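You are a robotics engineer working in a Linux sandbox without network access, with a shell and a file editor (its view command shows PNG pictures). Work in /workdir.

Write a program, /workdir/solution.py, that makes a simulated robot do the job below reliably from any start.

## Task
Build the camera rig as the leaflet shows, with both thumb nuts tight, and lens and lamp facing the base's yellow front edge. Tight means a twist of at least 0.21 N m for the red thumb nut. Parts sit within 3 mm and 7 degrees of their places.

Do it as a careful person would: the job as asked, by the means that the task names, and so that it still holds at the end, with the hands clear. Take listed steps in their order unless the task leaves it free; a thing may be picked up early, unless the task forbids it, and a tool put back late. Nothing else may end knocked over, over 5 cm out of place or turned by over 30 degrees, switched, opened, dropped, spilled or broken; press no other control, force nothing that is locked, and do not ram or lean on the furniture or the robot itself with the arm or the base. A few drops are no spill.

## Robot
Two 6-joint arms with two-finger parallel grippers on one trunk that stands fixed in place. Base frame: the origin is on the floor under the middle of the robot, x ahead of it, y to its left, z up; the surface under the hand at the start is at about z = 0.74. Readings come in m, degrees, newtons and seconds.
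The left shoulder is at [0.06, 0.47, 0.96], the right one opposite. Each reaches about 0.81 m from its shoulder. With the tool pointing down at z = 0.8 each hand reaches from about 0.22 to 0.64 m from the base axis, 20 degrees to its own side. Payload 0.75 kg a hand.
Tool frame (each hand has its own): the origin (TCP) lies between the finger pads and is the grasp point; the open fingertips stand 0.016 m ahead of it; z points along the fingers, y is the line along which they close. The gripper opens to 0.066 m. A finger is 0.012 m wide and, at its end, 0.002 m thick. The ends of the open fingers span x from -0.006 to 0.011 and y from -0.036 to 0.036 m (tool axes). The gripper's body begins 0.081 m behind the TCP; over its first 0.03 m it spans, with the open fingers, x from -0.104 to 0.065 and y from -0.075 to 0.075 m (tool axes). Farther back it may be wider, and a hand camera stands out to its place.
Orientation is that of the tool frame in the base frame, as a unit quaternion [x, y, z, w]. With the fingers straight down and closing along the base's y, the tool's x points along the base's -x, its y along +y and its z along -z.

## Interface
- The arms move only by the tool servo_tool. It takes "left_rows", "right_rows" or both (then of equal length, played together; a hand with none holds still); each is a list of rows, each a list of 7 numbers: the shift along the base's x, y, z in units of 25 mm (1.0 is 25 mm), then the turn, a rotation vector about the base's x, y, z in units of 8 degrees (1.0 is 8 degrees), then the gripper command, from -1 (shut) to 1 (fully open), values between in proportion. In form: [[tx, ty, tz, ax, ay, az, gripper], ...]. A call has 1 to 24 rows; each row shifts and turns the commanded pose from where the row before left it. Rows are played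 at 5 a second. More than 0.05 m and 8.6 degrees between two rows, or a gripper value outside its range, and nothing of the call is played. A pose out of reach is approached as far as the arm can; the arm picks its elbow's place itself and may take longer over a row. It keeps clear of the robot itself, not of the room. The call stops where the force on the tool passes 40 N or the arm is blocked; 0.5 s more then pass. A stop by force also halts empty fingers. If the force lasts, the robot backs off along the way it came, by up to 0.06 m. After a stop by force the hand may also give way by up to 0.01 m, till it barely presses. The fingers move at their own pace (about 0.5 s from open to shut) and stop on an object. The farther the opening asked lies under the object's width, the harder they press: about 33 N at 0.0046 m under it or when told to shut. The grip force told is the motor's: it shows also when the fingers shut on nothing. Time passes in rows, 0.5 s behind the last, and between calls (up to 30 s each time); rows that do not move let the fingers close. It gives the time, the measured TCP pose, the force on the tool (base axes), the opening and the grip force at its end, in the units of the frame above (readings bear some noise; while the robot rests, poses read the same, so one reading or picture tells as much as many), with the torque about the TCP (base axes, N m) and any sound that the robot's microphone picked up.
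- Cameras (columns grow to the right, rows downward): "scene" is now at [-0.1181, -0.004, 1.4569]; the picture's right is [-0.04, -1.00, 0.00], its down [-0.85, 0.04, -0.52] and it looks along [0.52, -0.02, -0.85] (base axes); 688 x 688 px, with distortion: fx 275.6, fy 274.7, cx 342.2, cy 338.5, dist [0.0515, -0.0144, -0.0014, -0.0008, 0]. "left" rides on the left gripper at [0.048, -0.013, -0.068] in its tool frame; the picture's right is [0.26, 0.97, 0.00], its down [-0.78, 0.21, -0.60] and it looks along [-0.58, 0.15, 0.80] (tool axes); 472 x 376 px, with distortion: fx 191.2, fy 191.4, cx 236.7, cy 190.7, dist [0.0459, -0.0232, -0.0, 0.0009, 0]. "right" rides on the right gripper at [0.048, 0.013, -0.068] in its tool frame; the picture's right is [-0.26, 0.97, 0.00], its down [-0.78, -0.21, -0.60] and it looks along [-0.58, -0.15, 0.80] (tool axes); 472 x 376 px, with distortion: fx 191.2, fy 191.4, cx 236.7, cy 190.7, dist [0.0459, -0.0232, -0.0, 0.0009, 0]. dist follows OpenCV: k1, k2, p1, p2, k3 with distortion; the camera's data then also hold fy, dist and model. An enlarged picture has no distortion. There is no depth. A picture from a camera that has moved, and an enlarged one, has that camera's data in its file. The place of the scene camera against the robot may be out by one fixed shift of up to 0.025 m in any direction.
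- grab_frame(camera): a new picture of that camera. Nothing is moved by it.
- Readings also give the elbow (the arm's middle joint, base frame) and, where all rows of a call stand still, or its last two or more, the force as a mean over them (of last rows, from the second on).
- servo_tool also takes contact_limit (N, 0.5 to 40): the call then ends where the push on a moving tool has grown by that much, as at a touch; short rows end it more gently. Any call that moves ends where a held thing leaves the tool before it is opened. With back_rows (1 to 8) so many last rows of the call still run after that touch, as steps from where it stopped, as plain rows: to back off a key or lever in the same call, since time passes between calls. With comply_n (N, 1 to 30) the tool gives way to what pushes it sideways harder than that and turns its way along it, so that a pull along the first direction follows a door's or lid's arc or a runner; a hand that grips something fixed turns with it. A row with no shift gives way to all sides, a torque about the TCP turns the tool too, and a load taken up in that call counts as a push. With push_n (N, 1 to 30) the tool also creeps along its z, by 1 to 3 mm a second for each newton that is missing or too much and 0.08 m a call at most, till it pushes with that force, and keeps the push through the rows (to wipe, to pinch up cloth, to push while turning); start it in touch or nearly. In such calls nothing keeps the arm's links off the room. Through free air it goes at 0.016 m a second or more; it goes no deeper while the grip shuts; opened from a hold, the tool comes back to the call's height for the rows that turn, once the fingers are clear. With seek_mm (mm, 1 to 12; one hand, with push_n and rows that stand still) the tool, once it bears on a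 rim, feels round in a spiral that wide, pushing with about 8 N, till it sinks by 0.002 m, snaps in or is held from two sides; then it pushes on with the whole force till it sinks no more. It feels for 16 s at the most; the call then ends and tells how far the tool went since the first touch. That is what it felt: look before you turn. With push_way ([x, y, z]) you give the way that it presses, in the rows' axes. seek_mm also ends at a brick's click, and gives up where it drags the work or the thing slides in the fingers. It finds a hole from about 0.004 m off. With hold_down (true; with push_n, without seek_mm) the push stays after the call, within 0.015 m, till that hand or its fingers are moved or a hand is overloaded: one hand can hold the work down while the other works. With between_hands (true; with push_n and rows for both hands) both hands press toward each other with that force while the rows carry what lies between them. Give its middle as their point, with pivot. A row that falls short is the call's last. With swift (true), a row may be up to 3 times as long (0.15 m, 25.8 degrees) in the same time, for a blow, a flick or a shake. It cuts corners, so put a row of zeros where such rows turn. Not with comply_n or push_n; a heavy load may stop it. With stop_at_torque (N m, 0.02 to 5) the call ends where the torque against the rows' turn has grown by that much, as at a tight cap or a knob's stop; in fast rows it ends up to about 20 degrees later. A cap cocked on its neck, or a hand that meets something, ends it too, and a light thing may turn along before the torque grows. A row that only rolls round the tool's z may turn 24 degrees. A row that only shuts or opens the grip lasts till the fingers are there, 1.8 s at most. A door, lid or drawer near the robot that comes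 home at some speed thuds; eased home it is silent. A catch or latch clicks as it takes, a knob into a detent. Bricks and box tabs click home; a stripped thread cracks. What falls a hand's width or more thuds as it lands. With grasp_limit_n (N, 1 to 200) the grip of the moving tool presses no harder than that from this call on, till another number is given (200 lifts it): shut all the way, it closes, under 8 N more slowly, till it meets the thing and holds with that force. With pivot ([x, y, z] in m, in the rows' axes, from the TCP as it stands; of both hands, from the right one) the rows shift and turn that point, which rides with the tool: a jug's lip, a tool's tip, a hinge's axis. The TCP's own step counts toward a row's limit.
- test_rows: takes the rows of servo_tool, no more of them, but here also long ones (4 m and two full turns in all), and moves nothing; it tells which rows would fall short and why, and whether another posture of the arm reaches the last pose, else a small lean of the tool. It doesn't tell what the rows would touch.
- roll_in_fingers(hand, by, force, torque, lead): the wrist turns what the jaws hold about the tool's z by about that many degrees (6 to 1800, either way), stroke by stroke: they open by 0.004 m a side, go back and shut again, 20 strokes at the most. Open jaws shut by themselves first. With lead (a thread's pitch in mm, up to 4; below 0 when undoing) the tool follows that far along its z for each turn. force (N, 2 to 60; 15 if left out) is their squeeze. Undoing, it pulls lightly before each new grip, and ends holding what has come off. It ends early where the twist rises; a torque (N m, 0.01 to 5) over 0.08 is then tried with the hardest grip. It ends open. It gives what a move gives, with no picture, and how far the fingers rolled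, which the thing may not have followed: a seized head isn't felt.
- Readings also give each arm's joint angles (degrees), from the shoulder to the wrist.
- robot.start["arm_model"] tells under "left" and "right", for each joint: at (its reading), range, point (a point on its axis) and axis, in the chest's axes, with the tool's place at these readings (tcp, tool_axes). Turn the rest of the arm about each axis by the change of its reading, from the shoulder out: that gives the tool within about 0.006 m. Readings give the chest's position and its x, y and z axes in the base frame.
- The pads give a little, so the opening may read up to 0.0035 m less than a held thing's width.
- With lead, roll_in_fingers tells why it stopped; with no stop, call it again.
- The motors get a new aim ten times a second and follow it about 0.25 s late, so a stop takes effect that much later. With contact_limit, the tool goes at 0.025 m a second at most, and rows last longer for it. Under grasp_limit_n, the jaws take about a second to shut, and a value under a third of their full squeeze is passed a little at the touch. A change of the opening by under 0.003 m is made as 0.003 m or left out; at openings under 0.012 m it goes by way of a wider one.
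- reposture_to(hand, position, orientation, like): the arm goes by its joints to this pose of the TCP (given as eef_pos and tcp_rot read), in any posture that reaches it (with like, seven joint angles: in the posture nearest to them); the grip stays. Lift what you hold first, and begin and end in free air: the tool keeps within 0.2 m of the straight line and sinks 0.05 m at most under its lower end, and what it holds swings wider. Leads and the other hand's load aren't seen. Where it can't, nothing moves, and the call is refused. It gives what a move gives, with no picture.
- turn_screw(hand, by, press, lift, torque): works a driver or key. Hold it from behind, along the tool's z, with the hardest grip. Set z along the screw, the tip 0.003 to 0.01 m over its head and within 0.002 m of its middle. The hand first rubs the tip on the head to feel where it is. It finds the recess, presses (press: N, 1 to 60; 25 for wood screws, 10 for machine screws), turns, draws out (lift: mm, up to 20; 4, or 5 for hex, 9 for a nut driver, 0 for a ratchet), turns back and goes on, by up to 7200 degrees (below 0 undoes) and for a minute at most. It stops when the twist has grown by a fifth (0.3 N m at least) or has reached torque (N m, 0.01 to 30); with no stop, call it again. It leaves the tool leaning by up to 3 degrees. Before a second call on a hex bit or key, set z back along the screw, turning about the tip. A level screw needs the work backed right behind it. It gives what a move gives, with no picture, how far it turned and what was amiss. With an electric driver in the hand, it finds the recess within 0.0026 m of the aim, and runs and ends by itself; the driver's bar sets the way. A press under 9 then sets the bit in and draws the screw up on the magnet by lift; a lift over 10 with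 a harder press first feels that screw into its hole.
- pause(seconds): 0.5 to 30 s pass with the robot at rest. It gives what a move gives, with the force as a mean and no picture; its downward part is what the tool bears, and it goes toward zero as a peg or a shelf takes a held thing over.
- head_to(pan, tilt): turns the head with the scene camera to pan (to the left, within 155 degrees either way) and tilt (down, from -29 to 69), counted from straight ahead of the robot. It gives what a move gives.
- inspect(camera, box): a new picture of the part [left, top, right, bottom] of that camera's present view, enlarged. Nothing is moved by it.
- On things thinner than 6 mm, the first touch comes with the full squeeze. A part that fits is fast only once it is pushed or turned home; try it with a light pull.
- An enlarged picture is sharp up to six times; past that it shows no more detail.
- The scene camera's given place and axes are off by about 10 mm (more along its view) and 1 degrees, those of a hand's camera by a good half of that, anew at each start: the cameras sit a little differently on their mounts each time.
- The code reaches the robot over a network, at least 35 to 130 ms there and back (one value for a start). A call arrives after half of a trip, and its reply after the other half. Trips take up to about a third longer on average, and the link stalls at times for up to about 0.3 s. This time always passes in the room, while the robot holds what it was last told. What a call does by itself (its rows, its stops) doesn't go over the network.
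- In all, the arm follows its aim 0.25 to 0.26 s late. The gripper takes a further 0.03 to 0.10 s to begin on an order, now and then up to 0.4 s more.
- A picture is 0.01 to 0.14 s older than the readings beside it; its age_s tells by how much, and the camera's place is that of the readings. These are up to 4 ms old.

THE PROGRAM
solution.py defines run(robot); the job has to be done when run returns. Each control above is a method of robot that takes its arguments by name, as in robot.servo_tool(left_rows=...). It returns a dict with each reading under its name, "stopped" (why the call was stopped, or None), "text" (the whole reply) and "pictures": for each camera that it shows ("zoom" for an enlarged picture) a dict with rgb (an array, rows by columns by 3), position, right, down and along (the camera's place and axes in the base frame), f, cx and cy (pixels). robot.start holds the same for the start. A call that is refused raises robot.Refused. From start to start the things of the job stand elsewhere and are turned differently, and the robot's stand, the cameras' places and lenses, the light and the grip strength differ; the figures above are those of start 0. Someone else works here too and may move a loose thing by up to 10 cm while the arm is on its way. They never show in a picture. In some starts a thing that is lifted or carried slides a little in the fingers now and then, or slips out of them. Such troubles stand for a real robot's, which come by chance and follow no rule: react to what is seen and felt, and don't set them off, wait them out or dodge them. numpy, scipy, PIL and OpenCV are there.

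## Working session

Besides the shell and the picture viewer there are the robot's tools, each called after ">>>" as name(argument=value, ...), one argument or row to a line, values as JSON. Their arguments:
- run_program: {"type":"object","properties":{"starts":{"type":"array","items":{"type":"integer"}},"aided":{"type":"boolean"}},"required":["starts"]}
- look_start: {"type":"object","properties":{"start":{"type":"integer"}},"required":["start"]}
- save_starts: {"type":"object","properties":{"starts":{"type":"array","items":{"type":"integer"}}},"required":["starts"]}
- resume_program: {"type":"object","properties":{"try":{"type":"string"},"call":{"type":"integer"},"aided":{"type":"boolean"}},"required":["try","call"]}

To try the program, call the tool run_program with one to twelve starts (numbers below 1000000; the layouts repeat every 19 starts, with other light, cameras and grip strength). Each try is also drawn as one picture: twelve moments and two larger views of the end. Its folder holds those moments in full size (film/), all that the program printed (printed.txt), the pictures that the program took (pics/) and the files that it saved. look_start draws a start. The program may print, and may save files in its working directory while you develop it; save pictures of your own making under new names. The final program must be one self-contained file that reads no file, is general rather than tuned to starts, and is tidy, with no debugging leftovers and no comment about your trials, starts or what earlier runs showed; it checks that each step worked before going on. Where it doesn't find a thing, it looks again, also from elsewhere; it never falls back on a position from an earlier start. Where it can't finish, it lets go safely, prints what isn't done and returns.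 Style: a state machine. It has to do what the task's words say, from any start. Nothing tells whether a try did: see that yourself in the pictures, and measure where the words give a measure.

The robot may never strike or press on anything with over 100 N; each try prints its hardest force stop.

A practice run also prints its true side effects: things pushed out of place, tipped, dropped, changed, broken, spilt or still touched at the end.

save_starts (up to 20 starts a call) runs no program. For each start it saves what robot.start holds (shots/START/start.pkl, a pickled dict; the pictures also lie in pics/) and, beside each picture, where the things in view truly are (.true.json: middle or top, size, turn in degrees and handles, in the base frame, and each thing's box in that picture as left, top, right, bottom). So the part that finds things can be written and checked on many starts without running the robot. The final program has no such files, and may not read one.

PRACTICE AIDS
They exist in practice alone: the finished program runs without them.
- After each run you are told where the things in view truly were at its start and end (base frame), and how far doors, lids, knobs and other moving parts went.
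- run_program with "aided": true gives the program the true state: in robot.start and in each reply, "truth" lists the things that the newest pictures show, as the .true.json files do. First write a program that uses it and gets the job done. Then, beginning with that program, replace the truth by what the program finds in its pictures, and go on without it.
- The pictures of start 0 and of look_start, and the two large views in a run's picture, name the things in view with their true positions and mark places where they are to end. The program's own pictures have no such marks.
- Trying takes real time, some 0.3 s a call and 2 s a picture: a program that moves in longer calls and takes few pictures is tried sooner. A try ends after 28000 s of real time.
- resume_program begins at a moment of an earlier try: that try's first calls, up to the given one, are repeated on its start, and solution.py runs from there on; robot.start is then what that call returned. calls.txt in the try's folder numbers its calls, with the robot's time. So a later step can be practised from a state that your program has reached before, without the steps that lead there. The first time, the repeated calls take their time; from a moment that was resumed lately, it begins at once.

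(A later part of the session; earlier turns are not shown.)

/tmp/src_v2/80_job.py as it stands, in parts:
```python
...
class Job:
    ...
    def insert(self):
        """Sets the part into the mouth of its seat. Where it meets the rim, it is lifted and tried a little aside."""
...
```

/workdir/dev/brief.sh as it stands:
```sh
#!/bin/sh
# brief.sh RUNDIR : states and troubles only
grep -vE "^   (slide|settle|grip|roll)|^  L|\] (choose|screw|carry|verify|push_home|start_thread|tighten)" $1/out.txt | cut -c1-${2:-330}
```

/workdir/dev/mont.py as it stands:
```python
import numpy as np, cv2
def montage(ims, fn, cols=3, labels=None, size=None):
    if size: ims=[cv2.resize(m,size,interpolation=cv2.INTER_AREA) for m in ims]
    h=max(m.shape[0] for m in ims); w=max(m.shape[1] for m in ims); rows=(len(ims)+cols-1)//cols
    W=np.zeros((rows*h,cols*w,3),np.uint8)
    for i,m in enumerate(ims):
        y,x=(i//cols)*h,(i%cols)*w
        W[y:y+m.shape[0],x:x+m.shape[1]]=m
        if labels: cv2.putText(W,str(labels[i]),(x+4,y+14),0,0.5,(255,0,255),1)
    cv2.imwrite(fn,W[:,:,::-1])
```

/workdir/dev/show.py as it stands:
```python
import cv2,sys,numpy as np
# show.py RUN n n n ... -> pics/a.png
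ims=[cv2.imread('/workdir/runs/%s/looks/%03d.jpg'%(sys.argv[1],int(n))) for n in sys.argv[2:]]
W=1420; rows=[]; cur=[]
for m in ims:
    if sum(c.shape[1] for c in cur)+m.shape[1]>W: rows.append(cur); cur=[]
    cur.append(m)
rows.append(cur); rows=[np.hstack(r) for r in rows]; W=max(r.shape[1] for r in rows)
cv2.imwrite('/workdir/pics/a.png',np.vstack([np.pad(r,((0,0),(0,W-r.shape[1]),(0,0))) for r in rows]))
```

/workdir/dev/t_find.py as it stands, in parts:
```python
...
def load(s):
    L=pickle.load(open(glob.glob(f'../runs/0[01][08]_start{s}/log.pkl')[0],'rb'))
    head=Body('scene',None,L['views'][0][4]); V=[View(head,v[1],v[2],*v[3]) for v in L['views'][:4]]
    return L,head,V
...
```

```bash
cd /workdir && ls runs/017_start26 runs/017_start26/film | head -50; grep -n "tighten" -A14 runs/017_start26/out.txt | head -70
```

```text
runs/017_start26:
calls.txt
ck
film
film.png
looks
out.txt
pics
plays.txt
printed.txt
solution.py

runs/017_start26/film:
00_0s.png
01_30s.png
02_84s.png
03_122s.png
04_176s.png
05_286s.png
06_409s.png
07_636s.png
08_743s.png
09_880s.png
10_1082s.png
11_1154s.png
186:[466 #356] tighten 
187-   roll 133.2 T0.04
188-   roll 133.9 T0.30
189-   roll 135.3 T0.43
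190-   grip 40.7 0N
191-   slide [1.0 -0.4 3.1]/0.7
192-[473 #362] verify 
193-  L62 ag0.71 h0.5/0.4 s0.63 d1.2/4.3 off[-0.3 -0.1 0.8]/0.9 E[-0 -0 1] t0
194-[473 #365] choose 
195-[473 #365] pick nut left w26 c0.0 0>0 via [28 4 77]
196-  L63 ag0.59 h0.2/0.8 s0.49 d0.6/0.8 E[0 0 1] t0
197-   slide [-0.4 -0.4 0.2]/0.5
198-  L64 ag0.62 h0.9/0.3 s0.61 d0.4/0.7 E[0 -1 1] t0
199-   settle [-0.6 -0.5 1.0]/1.1
200-   slide [0.1 -0.5 0.8]/0.1
--
272:[731 #521] tighten 
273-   roll 135.9 T0.13
274-   roll 136.6 T0.41
275-   grip 40.5 0N
276-   slide [1.5 -0.1 2.8]/0.8
277-[737 #526] verify 
278-  L86 ag0.71 h0.8/0.2 s0.63 d1.5/3.8 off[0.0 -0.4 0.5]/0.5 E[-0 0 1] t0
279-[737 #529] choose 
280-[737 #529] pick lamp left w16 c0.0 0>0
281-  L87 ag0.73 h1.8/0.4 s0.75 d2.2/0.9 E[0 1 0] t0
282-   slide [3.1 0.3 1.2]/0.2
283-  L88 ag0.73 h0.1/0.1 s0.77 d0.3/0.4 E[0 1 1] t0
284-   settle [0.4 0.0 -0.5]/0.3
285-   slide [0.1 -0.6 -0.1]/0.3
286-  L89 ag0.71 h0.4/0.1 s0.79 d0.5/0.2 E[0 1 1] t0
```

View /workdir/runs/017_start26/film.png

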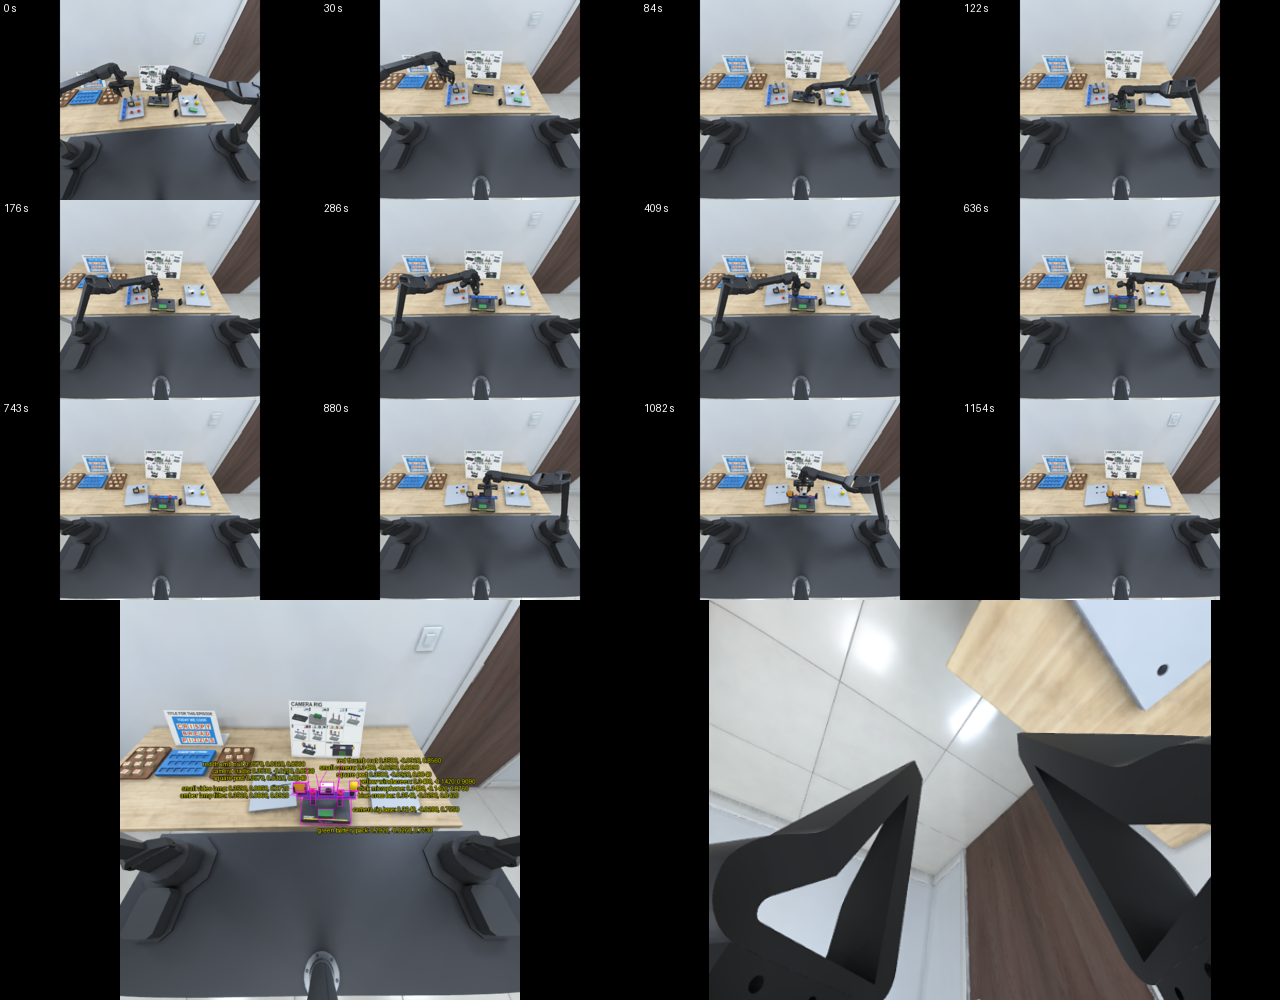

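```bash
cd /workdir && dev/brief.sh runs/017_start22 200 | head -90; grep VERDICT runs/017_start26/out.txt
```

```text
[0 #0] prepare 
[65 #37] drag base left w13 c0.0 15^
the base is not where it should be
[111 #72] recover 
[121 #79] drag base left w13 c0.0 0
   !! servo_tool stopped in row 1 (left hand): the force on the tool passed its limit at 40 N (the readings are from after the stop); the commanded pose is now the measured one []
the left arm was stopped: stopped in row 1 (left hand): the force on the tool passed its limit at 40 N (the readings are from after the stop); the commanded pose is now the measured one
[139 #93] recover 
[149 #101] drag base left w13 c0.0 0
   !! servo_tool stopped in row 1 (left hand): the force on the tool passed its limit at 46 N (the readings are from after the stop); the commanded pose is now the measured one []
the left arm was stopped: stopped in row 1 (left hand): the force on the tool passed its limit at 46 N (the readings are from after the stop); the commanded pose is now the measured one
[166 #113] recover 
[176 #121] drag base left w13 c0.0 0
[207 #147] pick battery right w38 c0.5 14>14
the battery is not where it should be
[220 #153] recover 
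[230 #160] pick battery right w38 c0.5 14>14
[253 #181] insert 
[266 #200] insert 
[286 #230] insert 
[304 #257] insert 
   press 8 moved[0.2 0.7 0.1] F[4 8 11]
   press 14 moved[0.0 0.4 0.0] F[6 11 19]
   press 20 moved[-2.0 -4.4 -5.8] F[9 17 27]
the battery is not where it should be
[320 #290] recover 
[331 #297] pick battery right w24 c4.7 30^>60 via [36 0 81]
[364 #320] lay_down 
[373 #330] pick battery left w38 c2.4 60>29^
[407 #353] insert 
   press 8 moved[0.3 0.2 -0.2] F[4 -4 13]
   press 14 moved[0.5 0.0 -0.8] F[6 -9 20]
   press 20 moved[0.8 0.6 -0.6] F[5 -8 34]
   !! servo_tool stopped in row 3 (left hand): the force on the tool passed its limit at 46 N (the readings are from after the stop); the commanded pose is now the measured one []
the left arm was stopped: stopped in row 3 (left hand): the force on the tool passed its limit at 46 N (the readings are from after the stop); the commanded pose is now the measured one
[419 #375] recover 
[428 #383] pick battery left w38 c0.1 0>0
[452 #405] insert 
[462 #420] pick post left w20 c0.2 15>14
[483 #440] insert 
[496 #459] insert 
[510 #480] pick post left w20 c0.4 15>14
[532 #502] insert 
[539 #513] insert 
[552 #535] insert 
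[565 #558] insert 
[584 #589] pick bar left w28 c0.6 0>0
[604 #608] insert 
[618 #627] pick nut left w26 c0.0 0>0
[652 #652] insert 
   !! servo_tool stopped in row 14 (left hand): the torque grew by the amount asked; the commanded pose is now the measured one []
[833 #742] pick nut left w26 c0.3 0>0
[862 #766] insert 
   !! servo_tool stopped in row 15 (left hand): the torque grew by the amount asked; the commanded pose is now the measured one []
   !! servo_tool stopped in row 1 (left hand): the held thing left the tool; the commanded pose is now the measured one []
the left arm was stopped: stopped in row 1 (left hand): the held thing left the tool; the commanded pose is now the measured one
[1086 #902] recover 
[1097 #910] pick lamp left w16 c0.0 0>0
[1117 #930] insert 
[1131 #950] pick cradle right w38 c2.7 49>48 via [45 -49 74]
[1165 #974] lay_down 
[1174 #984] pick cradle right w38 c0.6 11^>29
[1198 #1007] insert 
[1214 #1032] pick microphone right w22 c2.3 30^>59
[1243 #1052] insert 
[1268 #1089] pick filter left w4 c0.1 0>0
[1296 #1110] insert 
[1313 #1132] pick camera right w28 c1.2 29>30
[1344 #1155] insert 
   press 8 moved[-0.9 -1.6 -0.3] F[0 1 11]
   press 14 moved[-0.8 -0.5 -0.7] F[4 7 18]
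   press 20 moved[-0.9 -0.4 0.0] F[11 17 32]
   !! servo_tool stopped in row 3 (right hand): the force on the tool passed its limit at 41 N (the readings are from after the stop); the commanded pose is now the measured one []
the right arm was stopped: stopped in row 3 (right hand): the force on the tool passed its limit at 41 N (the readings are from after the stop); the commanded pose is now the measured one
VERDICT base [0.388, 0.072, 0.755] -122.0 | batt[-0.1 0.1 0.0] y-180 t0 | post[1.3 -0.7 -0.5] y0 t0 | post[0.8 -0.2 -0.5] y-2 t0 | bar[0.3 -0.3 0.0] y-178 t0 | nut[1.3 -0.7 -0.5] y-75 t0 | nut[0.8 -0.
END t=1357 calls=1178 cpu=72
VERDICT base [0.324, -0.028, 0.755] -93.0 | batt[-0.3 -0.1 0.0] y0 t0 | post[0.4 -0.2 -0.5] y-2 t0 | post[0.6 -0.7 -0.5] y-93 t0 | bar[-0.6 0.0 0.0] y0 t0 | nut[0.4 -0.2 -0.5] y66 t0 | nut[0.6 -0.7 -0.5] y-144 t0 | lamp[0.3 -0.1 0.0] y0 t0 | crad[-0.5 -1.0 0.0] y0 t0 | micr[-2.4 -0.1 -0.5] y-153 t0 | filt[-0.3 -0.3 -0.7] y-180 t0 | came[-0.3 -1.8 0.7] y0 t0 | wind[-2.4 -0.1 -1.5] y52 t0
```

```bash
cd /workdir && awk '/^\[863 /,/^\[938 /' runs/017_start26/out.txt | cut -c1-150; echo ......; awk '/^\[532 /,/^\[584 /' runs/017_start22/out.txt | cut -c1-150
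```

```text
[863 #648] insert 
   slide [-0.2 0.3 -1.1]/0.1
  L112 ag0.70 h0.5/0.0 s0.74 d0.1/0.2 off[0.7 0.3 17.1]/0.2 E[-0 1 1] t1
   settle [-0.4 -0.4 -1.3]/0.4
  L113 ag0.70 h0.1/0.0 s0.73 d0.1/0.2 off[1.1 0.6 17.4]/0.5 E[0 -0 1] t1
   settle [-0.4 0.1 -1.3]/0.2
  L114 ag0.70 h0.1/0.0 s0.73 d0.1/0.1 off[1.1 0.3 17.4]/0.4 E[0 -1 1] t1
   settle [-0.1 -1.0 1.2]/0.3
  L115 ag0.70 h0.7/0.2 s0.73 d0.1/0.1 off[1.0 1.2 14.7]/0.5 E[-0 0 -0] t0
   settle [-0.8 -0.8 -1.8]/0.4
   slide [-1.6 0.0 -6.3]/0.4 F[-3 -3 8]
[878 #672] insert 
   slide [1.3 0.4 2.3]/0.5
  L116 ag0.72 h0.4/0.0 s0.76 d0.4/0.4 off[-0.5 0.3 14.2]/0.3 E[-0 -1 0] t1
   settle [0.5 -0.1 -0.8]/0.1
  L117 ag0.70 h0.1/0.0 s0.73 d0.2/0.1 off[0.4 0.4 16.6]/0.2 E[-1 -1 1] t1
   slide [-1.3 -0.3 -6.1]/0.4 F[-0 -1 13]
[884 #682] insert 
   slide [0.3 -1.9 -0.2]/0.2
  L118 ag0.71 h0.2/0.1 s0.75 d0.1/0.1 off[0.6 1.4 16.4]/0.3 E[-0 -1 1] t1
   settle [1.0 1.5 1.0]/0.4
  L119 ag0.71 h0.2/0.0 s0.73 d0.3/0.2 off[-0.1 -1.6 14.8]/0.4 E[0 -1 -0] t1
   settle [0.4 0.3 -0.5]/0.1
  L120 ag0.70 h0.1/0.0 s0.73 d0.1/0.2 off[0.4 -0.7 16.6]/0.2 E[0 -1 1] t1
   slide [-1.9 -1.1 -6.2]/0.5 F[-0 -1 11]
[895 #699] insert 
   slide [1.7 -0.3 3.5]/0.4
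  L121 ag0.71 h0.3/0.1 s0.75 d0.3/0.2 off[-0.3 1.8 12.9]/0.1 E[-0 -0 0] t1
   settle [0.0 -0.4 -0.8]/0.5
  L122 ag0.69 h0.2/0.1 s0.73 d0.2/0.3 off[1.5 1.2 17.3]/0.8 E[-0 -1 1] t1
   settle [-0.6 0.2 -1.0]/0.4
  L123 ag0.70 h0.3/0.0 s0.68 d0.4/0.5 off[2.3 0.5 16.8]/0.9 E[-0 -1 -0] t0
   settle [0.0 0.0 -0.8]/0.7
  L124 ag0.70 h0.2/0.0 s0.69 d0.2/0.3 off[1.3 0.9 17.1]/0.4 E[0 -1 0] t0
   settle [0.1 -0.5 -0.9]/0.2
   slide [-2.1 0.3 -6.7]/0.4 F[-1 -1 14]
[911 #724] insert 
   slide [0.0 -0.1 -0.5]/0.3
  L125 ag0.72 h0.2/0.0 s0.74 d0.3/0.2 off[-0.4 0.2 16.7]/0.5 E[-0 -1 -0] t1
   settle [-0.4 1.1 0.5]/0.2
  L126 ag0.71 h0.1/0.0 s0.73 d0.2/0.2 off[-0.1 -0.8 15.4]/0.2 E[-0 -1 0] t1
   settle [-0.5 1.4 0.9]/0.3
  L127 ag0.71 h0.1/0.0 s0.73 d0.1/0.1 off[0.0 -1.3 15.1]/0.3 E[0 -0 0] t1
   settle [-0.6 0.2 -0.7]/0.2
  L128 ag0.70 h0.2/0.0 s0.72 d0.1/0.2 off[0.1 0.0 16.8]/0.3 E[0 -0 0] t1
   settle [1.1 1.3 1.8]/0.5
   slide [-1.0 -0.2 -1.1]/0.2 F[-1 0 2]
[931 #753] push_home 
   slide [-0.7 0.0 -4.0]/0.2 F[-1 1 8]
  L129 ag0.70 h0.2/0.0 s0.70 d0.1/0.2 off[0.5 0.2 0.0]/0.7 E[0 -1 0] t1
   grip 18.4 0N
   slide [0.8 1.0 0.6]/0.2
[938 #760] verify 
......
[532 #502] insert 
   slide [-0.9 0.8 -1.6]/0.3
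  L86 ag0.71 h0.2/0.0 s0.61 d0.1/0.5 off[0.4 -1.2 25.9]/0.8 E[1 1 0] t1
   settle [0.3 0.1 -0.6]/0.5
  L87 ag0.70 h0.2/0.1 s0.62 d0.3/0.3 off[-0.3 -0.4 24.6]/0.8 E[1 -0 -0] t0
   slide [-4.9 3.1 -5.9]/0.9 F[3 -3 9]
[539 #513] insert 
   slide [1.4 -3.3 4.8]/0.7
  L88 ag0.69 h0.3/0.1 s0.58 d1.9/1.4 off[-3.1 3.2 19.9]/1.9 E[1 -0 0] t3
   settle [0.0 -0.3 0.4]/0.3
  L89 ag0.71 h0.1/0.0 s0.64 d1.6/1.4 off[-1.8 0.7 23.6]/1.5 E[1 0 0] t1
   settle [0.5 -0.1 0.3]/0.2
  L90 ag0.70 h0.1/0.1 s0.62 d0.0/0.4 off[-0.8 -0.5 23.8]/0.5 E[1 0 0] t0
   settle [-0.2 -0.3 -0.6]/0.4
  L91 ag0.71 h0.2/0.0 s0.62 d0.3/0.4 off[-0.2 0.0 24.9]/0.7 E[1 1 0] t1
   slide [-1.1 2.5 -6.8]/0.8 F[-4 5 7]
[552 #535] insert 
   slide [1.3 -1.0 1.1]/0.2
  L92 ag0.71 h0.1/0.1 s0.64 d0.8/1.2 off[-1.8 0.4 23.0]/1.3 E[1 0 0] t1
   settle [-0.6 1.1 -0.8]/0.2
  L93 ag0.70 h0.1/0.0 s0.63 d0.2/0.6 off[0.3 -2.2 24.8]/0.6 E[1 -0 0] t1
   settle [-0.7 -1.0 -1.0]/0.4
  L94 ag0.69 h0.1/0.0 s0.63 d0.3/0.4 off[0.6 -0.1 25.0]/0.6 E[1 0 0] t1
   settle [0.0 -0.5 -0.7]/0.2
  L95 ag0.69 h0.1/0.0 s0.62 d0.3/0.1 off[-0.2 -0.5 24.8]/0.2 E[1 -0 0] t1
   slide [-1.4 0.9 -5.6]/0.4 F[-3 3 6]
[565 #558] insert 
   slide [0.5 -2.1 1.9]/0.4
  L96 ag0.70 h0.1/0.1 s0.63 d0.9/0.5 off[-0.8 2.8 22.5]/0.6 E[1 0 -0] t1
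   settle [0.2 -0.4 0.7]/0.4
  L97 ag0.70 h0.3/0.0 s0.64 d0.4/0.2 off[-0.1 1.0 23.8]/0.4 E[1 -0 0] t0
   settle [-0.5 0.4 -0.1]/0.6
  L98 ag0.70 h0.1/0.0 s0.63 d0.3/0.7 off[0.9 -0.1 24.2]/0.9 E[1 -0 -0] t1
   settle [0.2 0.1 -0.2]/0.8
  L99 ag0.70 h0.4/0.0 s0.63 d0.1/0.3 off[0.2 0.3 24.5]/1.0 E[1 0 -0] t0
   slide [0.4 1.2 -2.3]/0.4 F[1 0 2]
[576 #579] push_home 
   slide [-1.2 0.7 -4.3]/0.5 F[0 0 6]
  L100 ag0.72 h0.2/0.1 s0.64 d1.9/1.4 off[-0.8 -0.4 0.6]/1.1 E[1 -0 -0] t0
   grip 34.3 0N
   slide [-0.5 2.2 -1.6]/0.2
[584 #586] verify 
```

```bash
cd /workdir && ls pics | head -60; ls runs; python3 dev/show.py 017_start26 13 14 22 23; grep -n "L1[0-9] \|L2[0-5] " runs/017_start26/out.txt | cut -c1-100
```

```text
a.png
all.png
b.png
f20.png
f22.png
f29.png
f3.png
f33.png
leaf.png
002_start0
003_start0
003_start1
003_start2
003_start3
004_start1
004_start2
005_start11
005_start9
006_start2
007_start2
008_start0
008_start3
009_start11
009_start9
010_start20
010_start21
010_start22
010_start25
010_start26
010_start27
010_start29
010_start31
010_start33
010_start34
010_start35
010_start37
011_start26
011_start31
012_start26
012_start31
013_start31
014_start31
015_start31
016_start31
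017_start22
017_start26
24:  L10 ag0.75 h3.0/0.3 s0.78 d1.8/0.9 E[3 -3 0] t0
26:  L11 ag0.74 h0.8/0.1 s0.73 d0.3/1.0 E[3 -3 0] t0
29:  L12 ag0.78 h0.4/0.1 s0.79 d0.6/0.5 E[3 -3 -0] t0
33:  L13 ag0.73 h0.4/0.1 s0.67 d0.6/1.1 E[2 -3 1] t0
35:  L14 ag0.70 h1.7/0.3 s0.65 d0.4/1.9 off[-2.5 -1.4 25.2]/2.3 E[-0 -0 0] t2
38:  L15 ag0.69 h0.5/0.1 s0.63 d0.2/0.2 off[4.1 2.7 16.2]/0.5 E[0 0 0] t1
40:  L16 ag0.65 h0.4/0.1 s0.58 d0.8/3.0 off[-0.5 -1.7 12.7]/2.9 E[-1 -1 1] t0
42:  L17 ag0.69 h0.4/0.1 s0.60 d0.9/2.9 off[0.2 1.0 12.1]/2.8 E[0 0 -0] t2
44:  L18 ag0.69 h0.3/0.1 s0.62 d0.0/0.2 off[0.2 0.4 15.0]/0.2 E[0 0 -0] t1
49:  L19 ag0.68 h0.1/0.2 s0.60 d0.2/0.2 off[0.7 0.8 0.8]/0.5 E[1 -1 -0] t1
53:  L20 ag0.72 h0.3/0.0 s0.69 d0.8/1.2 off[1.1 0.4 0.3]/1.2 E[1 0 0] t0
56:  L21 ag0.68 h1.9/0.7 s0.65 d0.9/0.4 E[1 4 1] t0
58:  L22 ag0.76 h0.5/0.3 s0.78 d0.4/0.8 E[1 4 1] t0
61:  L23 ag0.73 h0.7/0.1 s0.72 d0.3/0.4 E[1 4 1] t0
65:  L24 ag0.70 h0.5/0.2 s0.72 d1.3/1.4 E[1 4 1] t1
67:  L25 ag0.72 h2.8/0.2 s0.67 d0.6/0.4 off[-2.3 -7.9 44.0]/0.8 E[0 0 0] t0
```

View /workdir/pics/a.png

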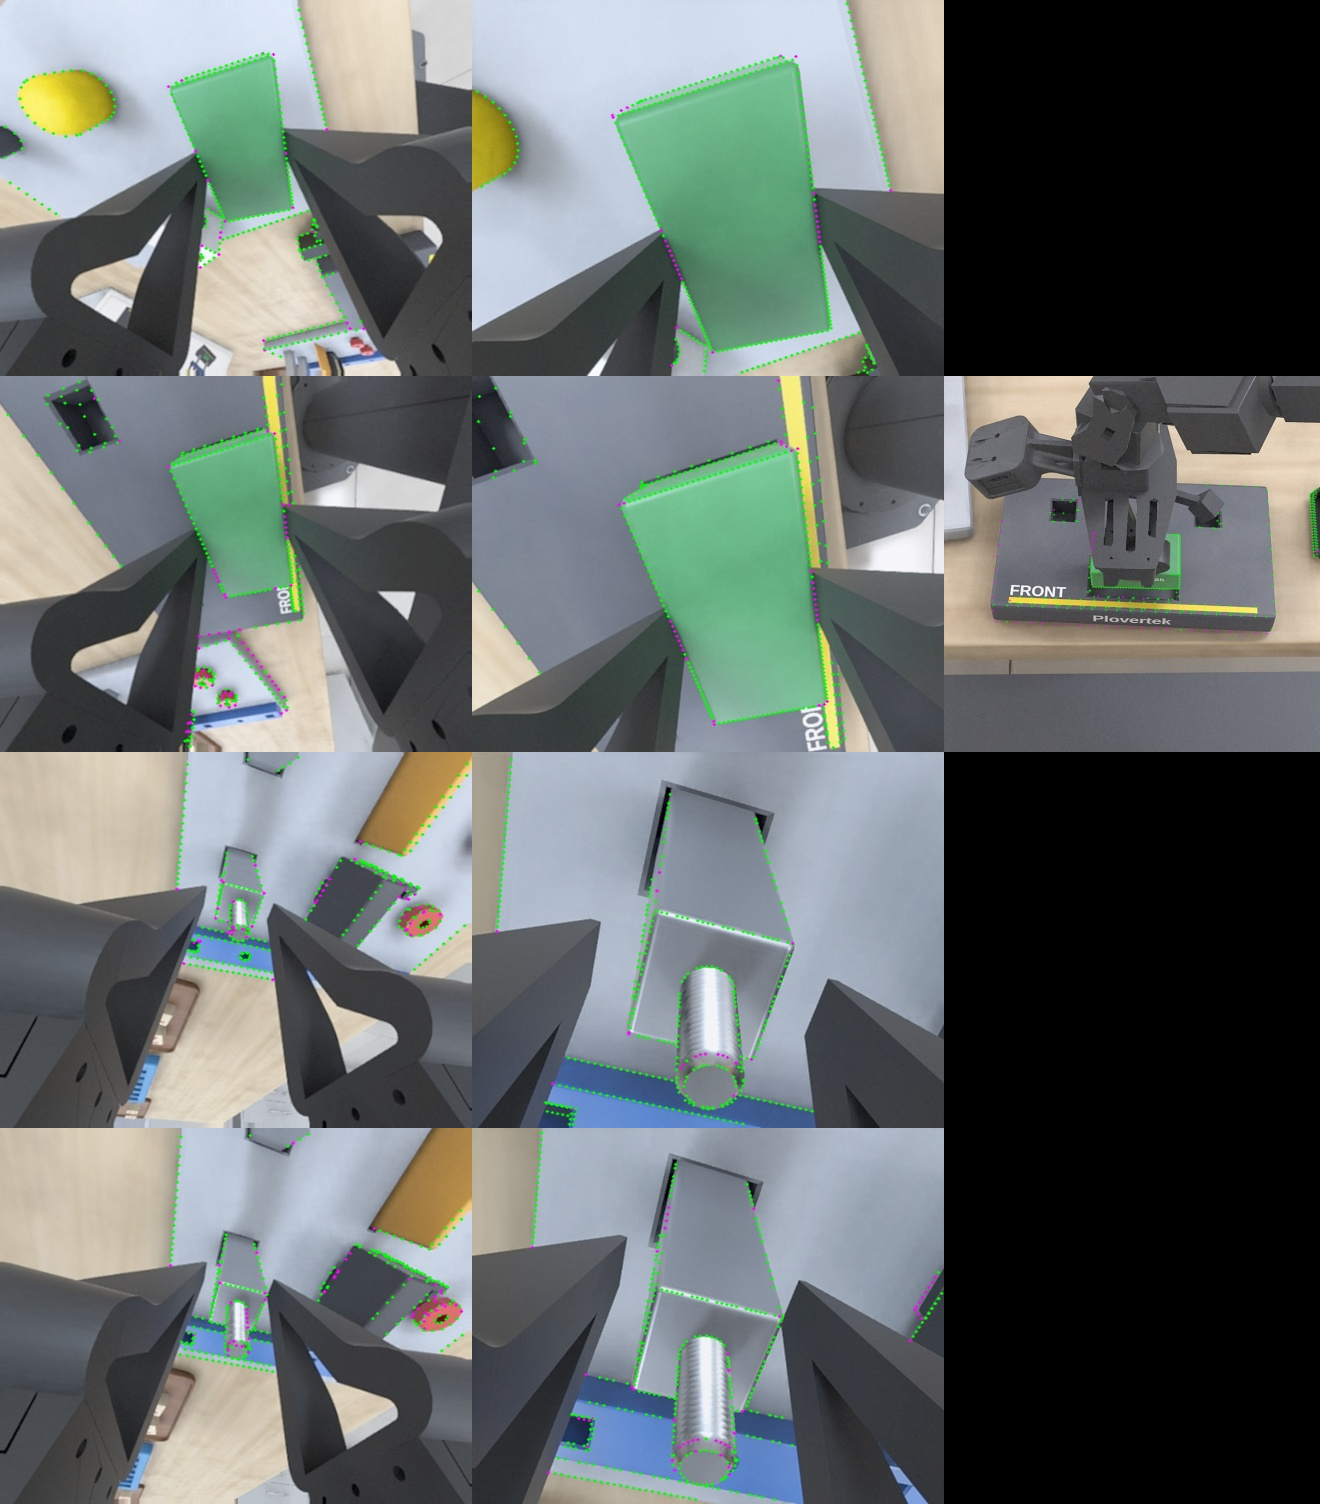

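View /workdir/pics/leaf.png

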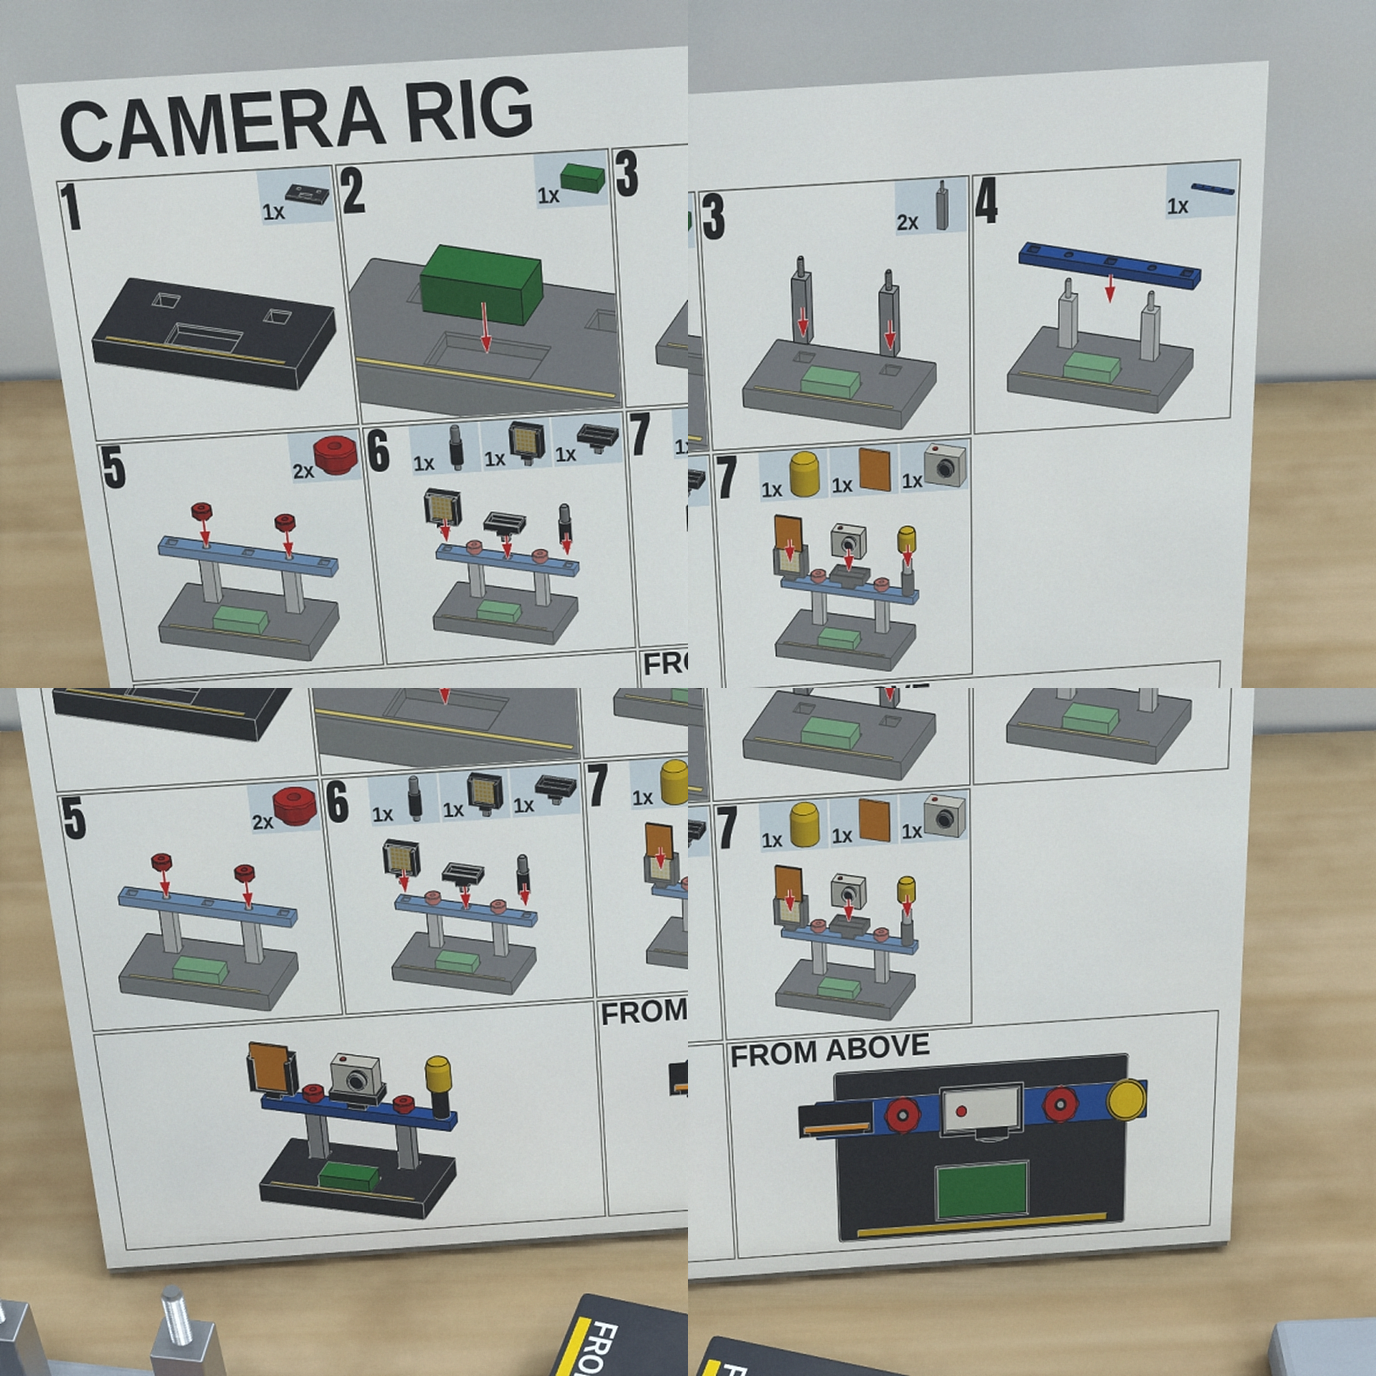

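```bash
cd /workdir && ls shots | tr '\n' ' '; ls shots/3 shots/3/pics; python3 - <<'E'
import json,glob,cv2,numpy as np,pickle
t=json.load(open(glob.glob('/workdir/shots/3/pics/*scene*.true.json')[0]))
print([ (x['name']) for x in (t if isinstance(t,list) else t.get('things',t))])
ims=[]
for d in sorted(glob.glob('/workdir/runs/010_start*')):
    L=pickle.load(open(d+'/log.pkl','rb'))
    print(type(L), len(L)); break
E
sed -n 1,26p dev/lib.py; sed -n 1,49p dev/t_find.py
```

```text
0 1 10 11 12 13 14 15 16 17 18 2 3 4 5 6 7 8 9 shots/3:
pics
start.pkl

shots/3/pics:
000_left.json
000_left.png
000_left.true.json
000_right.json
000_right.png
000_right.true.json
000_scene.json
000_scene.png
000_scene.true.json
['camera rig base', 'square post', 'square post', 'blue cross bar', 'camera cradle', 'small camera', 'small video lamp', 'amber lamp filter', 'stick microphone', 'yellow windscreen', 'green battery pack', 'red thumb nut', 'red thumb nut', 'first gear tray', 'second gear tray', 'letter p block']
<class 'dict'> 3
import glob,os
os.environ.setdefault('OPENBLAS_NUM_THREADS','1')
for _f in sorted(glob.glob('/workdir/src/*.py')): exec(compile(open(_f).read(),_f,'exec'))
import pickle,time,json,sys
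from mont import montage
np.set_printoptions(precision=3,suppress=True,linewidth=170)
def cam_pose(p):
    R=np.c_[p['right'],p['down'],p['along']]; u,_,v=np.linalg.svd(R); return pose(p['position'],u@v)
def to_view(p,cam):
    rgb=p['rgb']
    if 'dist' in p:
        K=np.array([[p['f'],0,p['cx']],[0,p['fy'],p['cy']],[0,0,1]]); K2=K.copy(); K2[1,1]=p['f']
        rgb=cv2.undistort(rgb,K,np.array(p['dist']),None,K2)
    return View(cam,rgb,p['f'],p['cx'],p['cy'])
def overlay(o,up=1,gamma=0.7):
    im=(255*(o.view.rgb/255.)**gamma).astype('uint8')
    if up>1: im=cv2.resize(im,None,fx=up,fy=up,interpolation=cv2.INTER_CUBIC)
    ag=o.agreement() if hasattr(o,'worth') else np.ones(len(o.pixels))
    for p,a in zip(o.pixels,ag):
        c=(0,255,0) if a>0.4 else (255,0,255)
        cv2.circle(im,tuple((((p+0.5)*up-0.5)*16).astype(int).tolist()),14,c,-1,cv2.LINE_AA,4)
    return im
KINDS={'camera rig base':BASE,'square post':POST,'blue cross bar':BAR,'camera cradle':CRADLE,'small camera':CAMERA,'small video lamp':LAMP,'amber lamp filter':FILTER,'stick microphone':MIC,'yellow windscreen':WINDSCREEN,'green battery pack':BATTERY,'red thumb nut':NUT,'first gear tray':TRAY,'second gear tray':TRAY}
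def truth_pose(t):
    R=rot_z(t['yaw']*DEG)@rot_x(t['tilt']*DEG); return pose(np.array(t['centre'])-R@KINDS[t['name']].shape.centre,R)
U=np.r_[[1000]*3,[1/DEG]*3]
from lib import *
def load(s):
    L=pickle.load(open(glob.glob(f'../runs/0[01][08]_start{s}/log.pkl')[0],'rb'))
    head=Body('scene',None,L['views'][0][4]); V=[View(head,v[1],v[2],*v[3]) for v in L['views'][:4]]
    return L,head,V
def errs(B,L):
    tr=L['truth']; out={}
    P=[];Q=[]
    for p in B.things:
        c=[t for t in tr if KINDS.get(t['name']) is p.kind]
        if not c: continue
        t=min(c,key=lambda t:norm(np.array(t['centre'])-p.centre)); out[p]=t
        P.append(p.centre);Q.append(t['centre'])
    P=np.array(P);Q=np.array(Q); ok=norm((P-Q)-np.median(P-Q,0))<0.02
    a=P[ok,:2]-P[ok,:2].mean(0); b=Q[ok,:2]-Q[ok,:2].mean(0); th=np.arctan2((a[:,0]*b[:,1]-a[:,1]*b[:,0]).sum(),(a*b).sum())
    W=pose(R=rot_z(th)); W[:2,3]=Q[ok,:2].mean(0)-rot_z(th)[:2,:2]@P[ok,:2].mean(0)
    return out,W
def report(B,L):
    m,W=errs(B,L); s=''
    for p,t in m.items():
        T=W@p.pose; e=(carry(T,p.shape.centre)-t['centre'])/MM; tilt=angle_between(T[:3,2],UP)/DEG
        if p.kind.twins.shape[0]==4 and p.kind is not POST: tilt=min(tilt,180-tilt)
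        yaw=np.arctan2(T[1,0],T[0,0])/DEG; rep=360/p.kind.turns; dy=(yaw-t['yaw']+rep/2)%rep-rep/2
        if t['tilt'] or p.kind.round: dy=0
        if p.kind is TRAY and norm(e)>300: continue
        if norm(e)>7 or abs(tilt-t['tilt'])>5 or abs(dy)>4: s+=' !%s %s t%d/%d y%d'%(p.name,e.round(0),tilt,t['tilt'],dy)
    return s
def survey(B,V):
    whole,tiles=V[0],V[1:]
    B.chart = Chart(whole)
    large = [B.base] + B.trays
    w=[Search(B,part,[whole]).run() for part in large]
    priors = [Prior(whole.camera, (2, 2, 20), (1, 1, 0.1))]
    priors += [Prior(part, (30, 30, 0.1), (0.05, 0.05, 5), pose(np.r_[part.pose[:2, 3], TABLE_Z], rot_z(np.arctan2(part.pose[1, 0], part.pose[0, 0])))) for part in large]
    Fit([(view, large, B.scene) for view in tiles], priors, ((2, 4), (1, 4), (1, 3)))
    B.chart = Chart(whole, large)
    return np.array(w).round(2)
if __name__=='__main__':
  ims=[]
  for s in map(int,sys.argv[1:]):
    L,head,V=load(s); B=Bench({}); t0=time.time(); h0=head.local
    w=survey(B,V); msg='%d %s %.1fs'%(s,w,time.time()-t0)
    for p in sorted(B.parts,key=lambda p:[BLUE,GREEN,RED,AMBER,YELLOW,BLACK,WHITE,METAL].index(p.kind.paint)):
        t0=time.time(); S=Search(B,p,V[1:]); S.run(); r=S.results
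        alt=[x for x in r if norm(x[1][:3,3]-r[0][1][:3,3])>0.006 and norm(carry(x[1],p.shape.centre)-p.centre)>0.004]
        msg+=' %s %.2f/%.2f(%.0fs)'%(p.name[:3],r[0][0] if r else 0,alt[0][0] if alt else 0,time.time()-t0)
    print(msg); print('   ',report(B,L),flush=True)
    for v in V[1:]: ims.append(overlay(Outline(v,B.things,B.scene,4).match(3))[80:600])
  montage(ims,f'../pics/f{sys.argv[1]}.png',3)
```

```bash
cd /workdir/dev && cat > /tmp/leaf.py <<'E'
import sys; sys.path.insert(0,'/workdir/dev')
from lib import *
ims=[]
for d in sorted(glob.glob('/workdir/runs/010_start*')):
    L=pickle.load(open(d+'/log.pkl','rb'))
    im=L['views'][0][1]
    ims.append(cv2.resize(im[90:330,170:520],None,fx=1,fy=1,interpolation=cv2.INTER_CUBIC))
montage(ims,'/workdir/pics/a.png',4)
E
python3 /tmp/leaf.py
```

```text
(no output)
```

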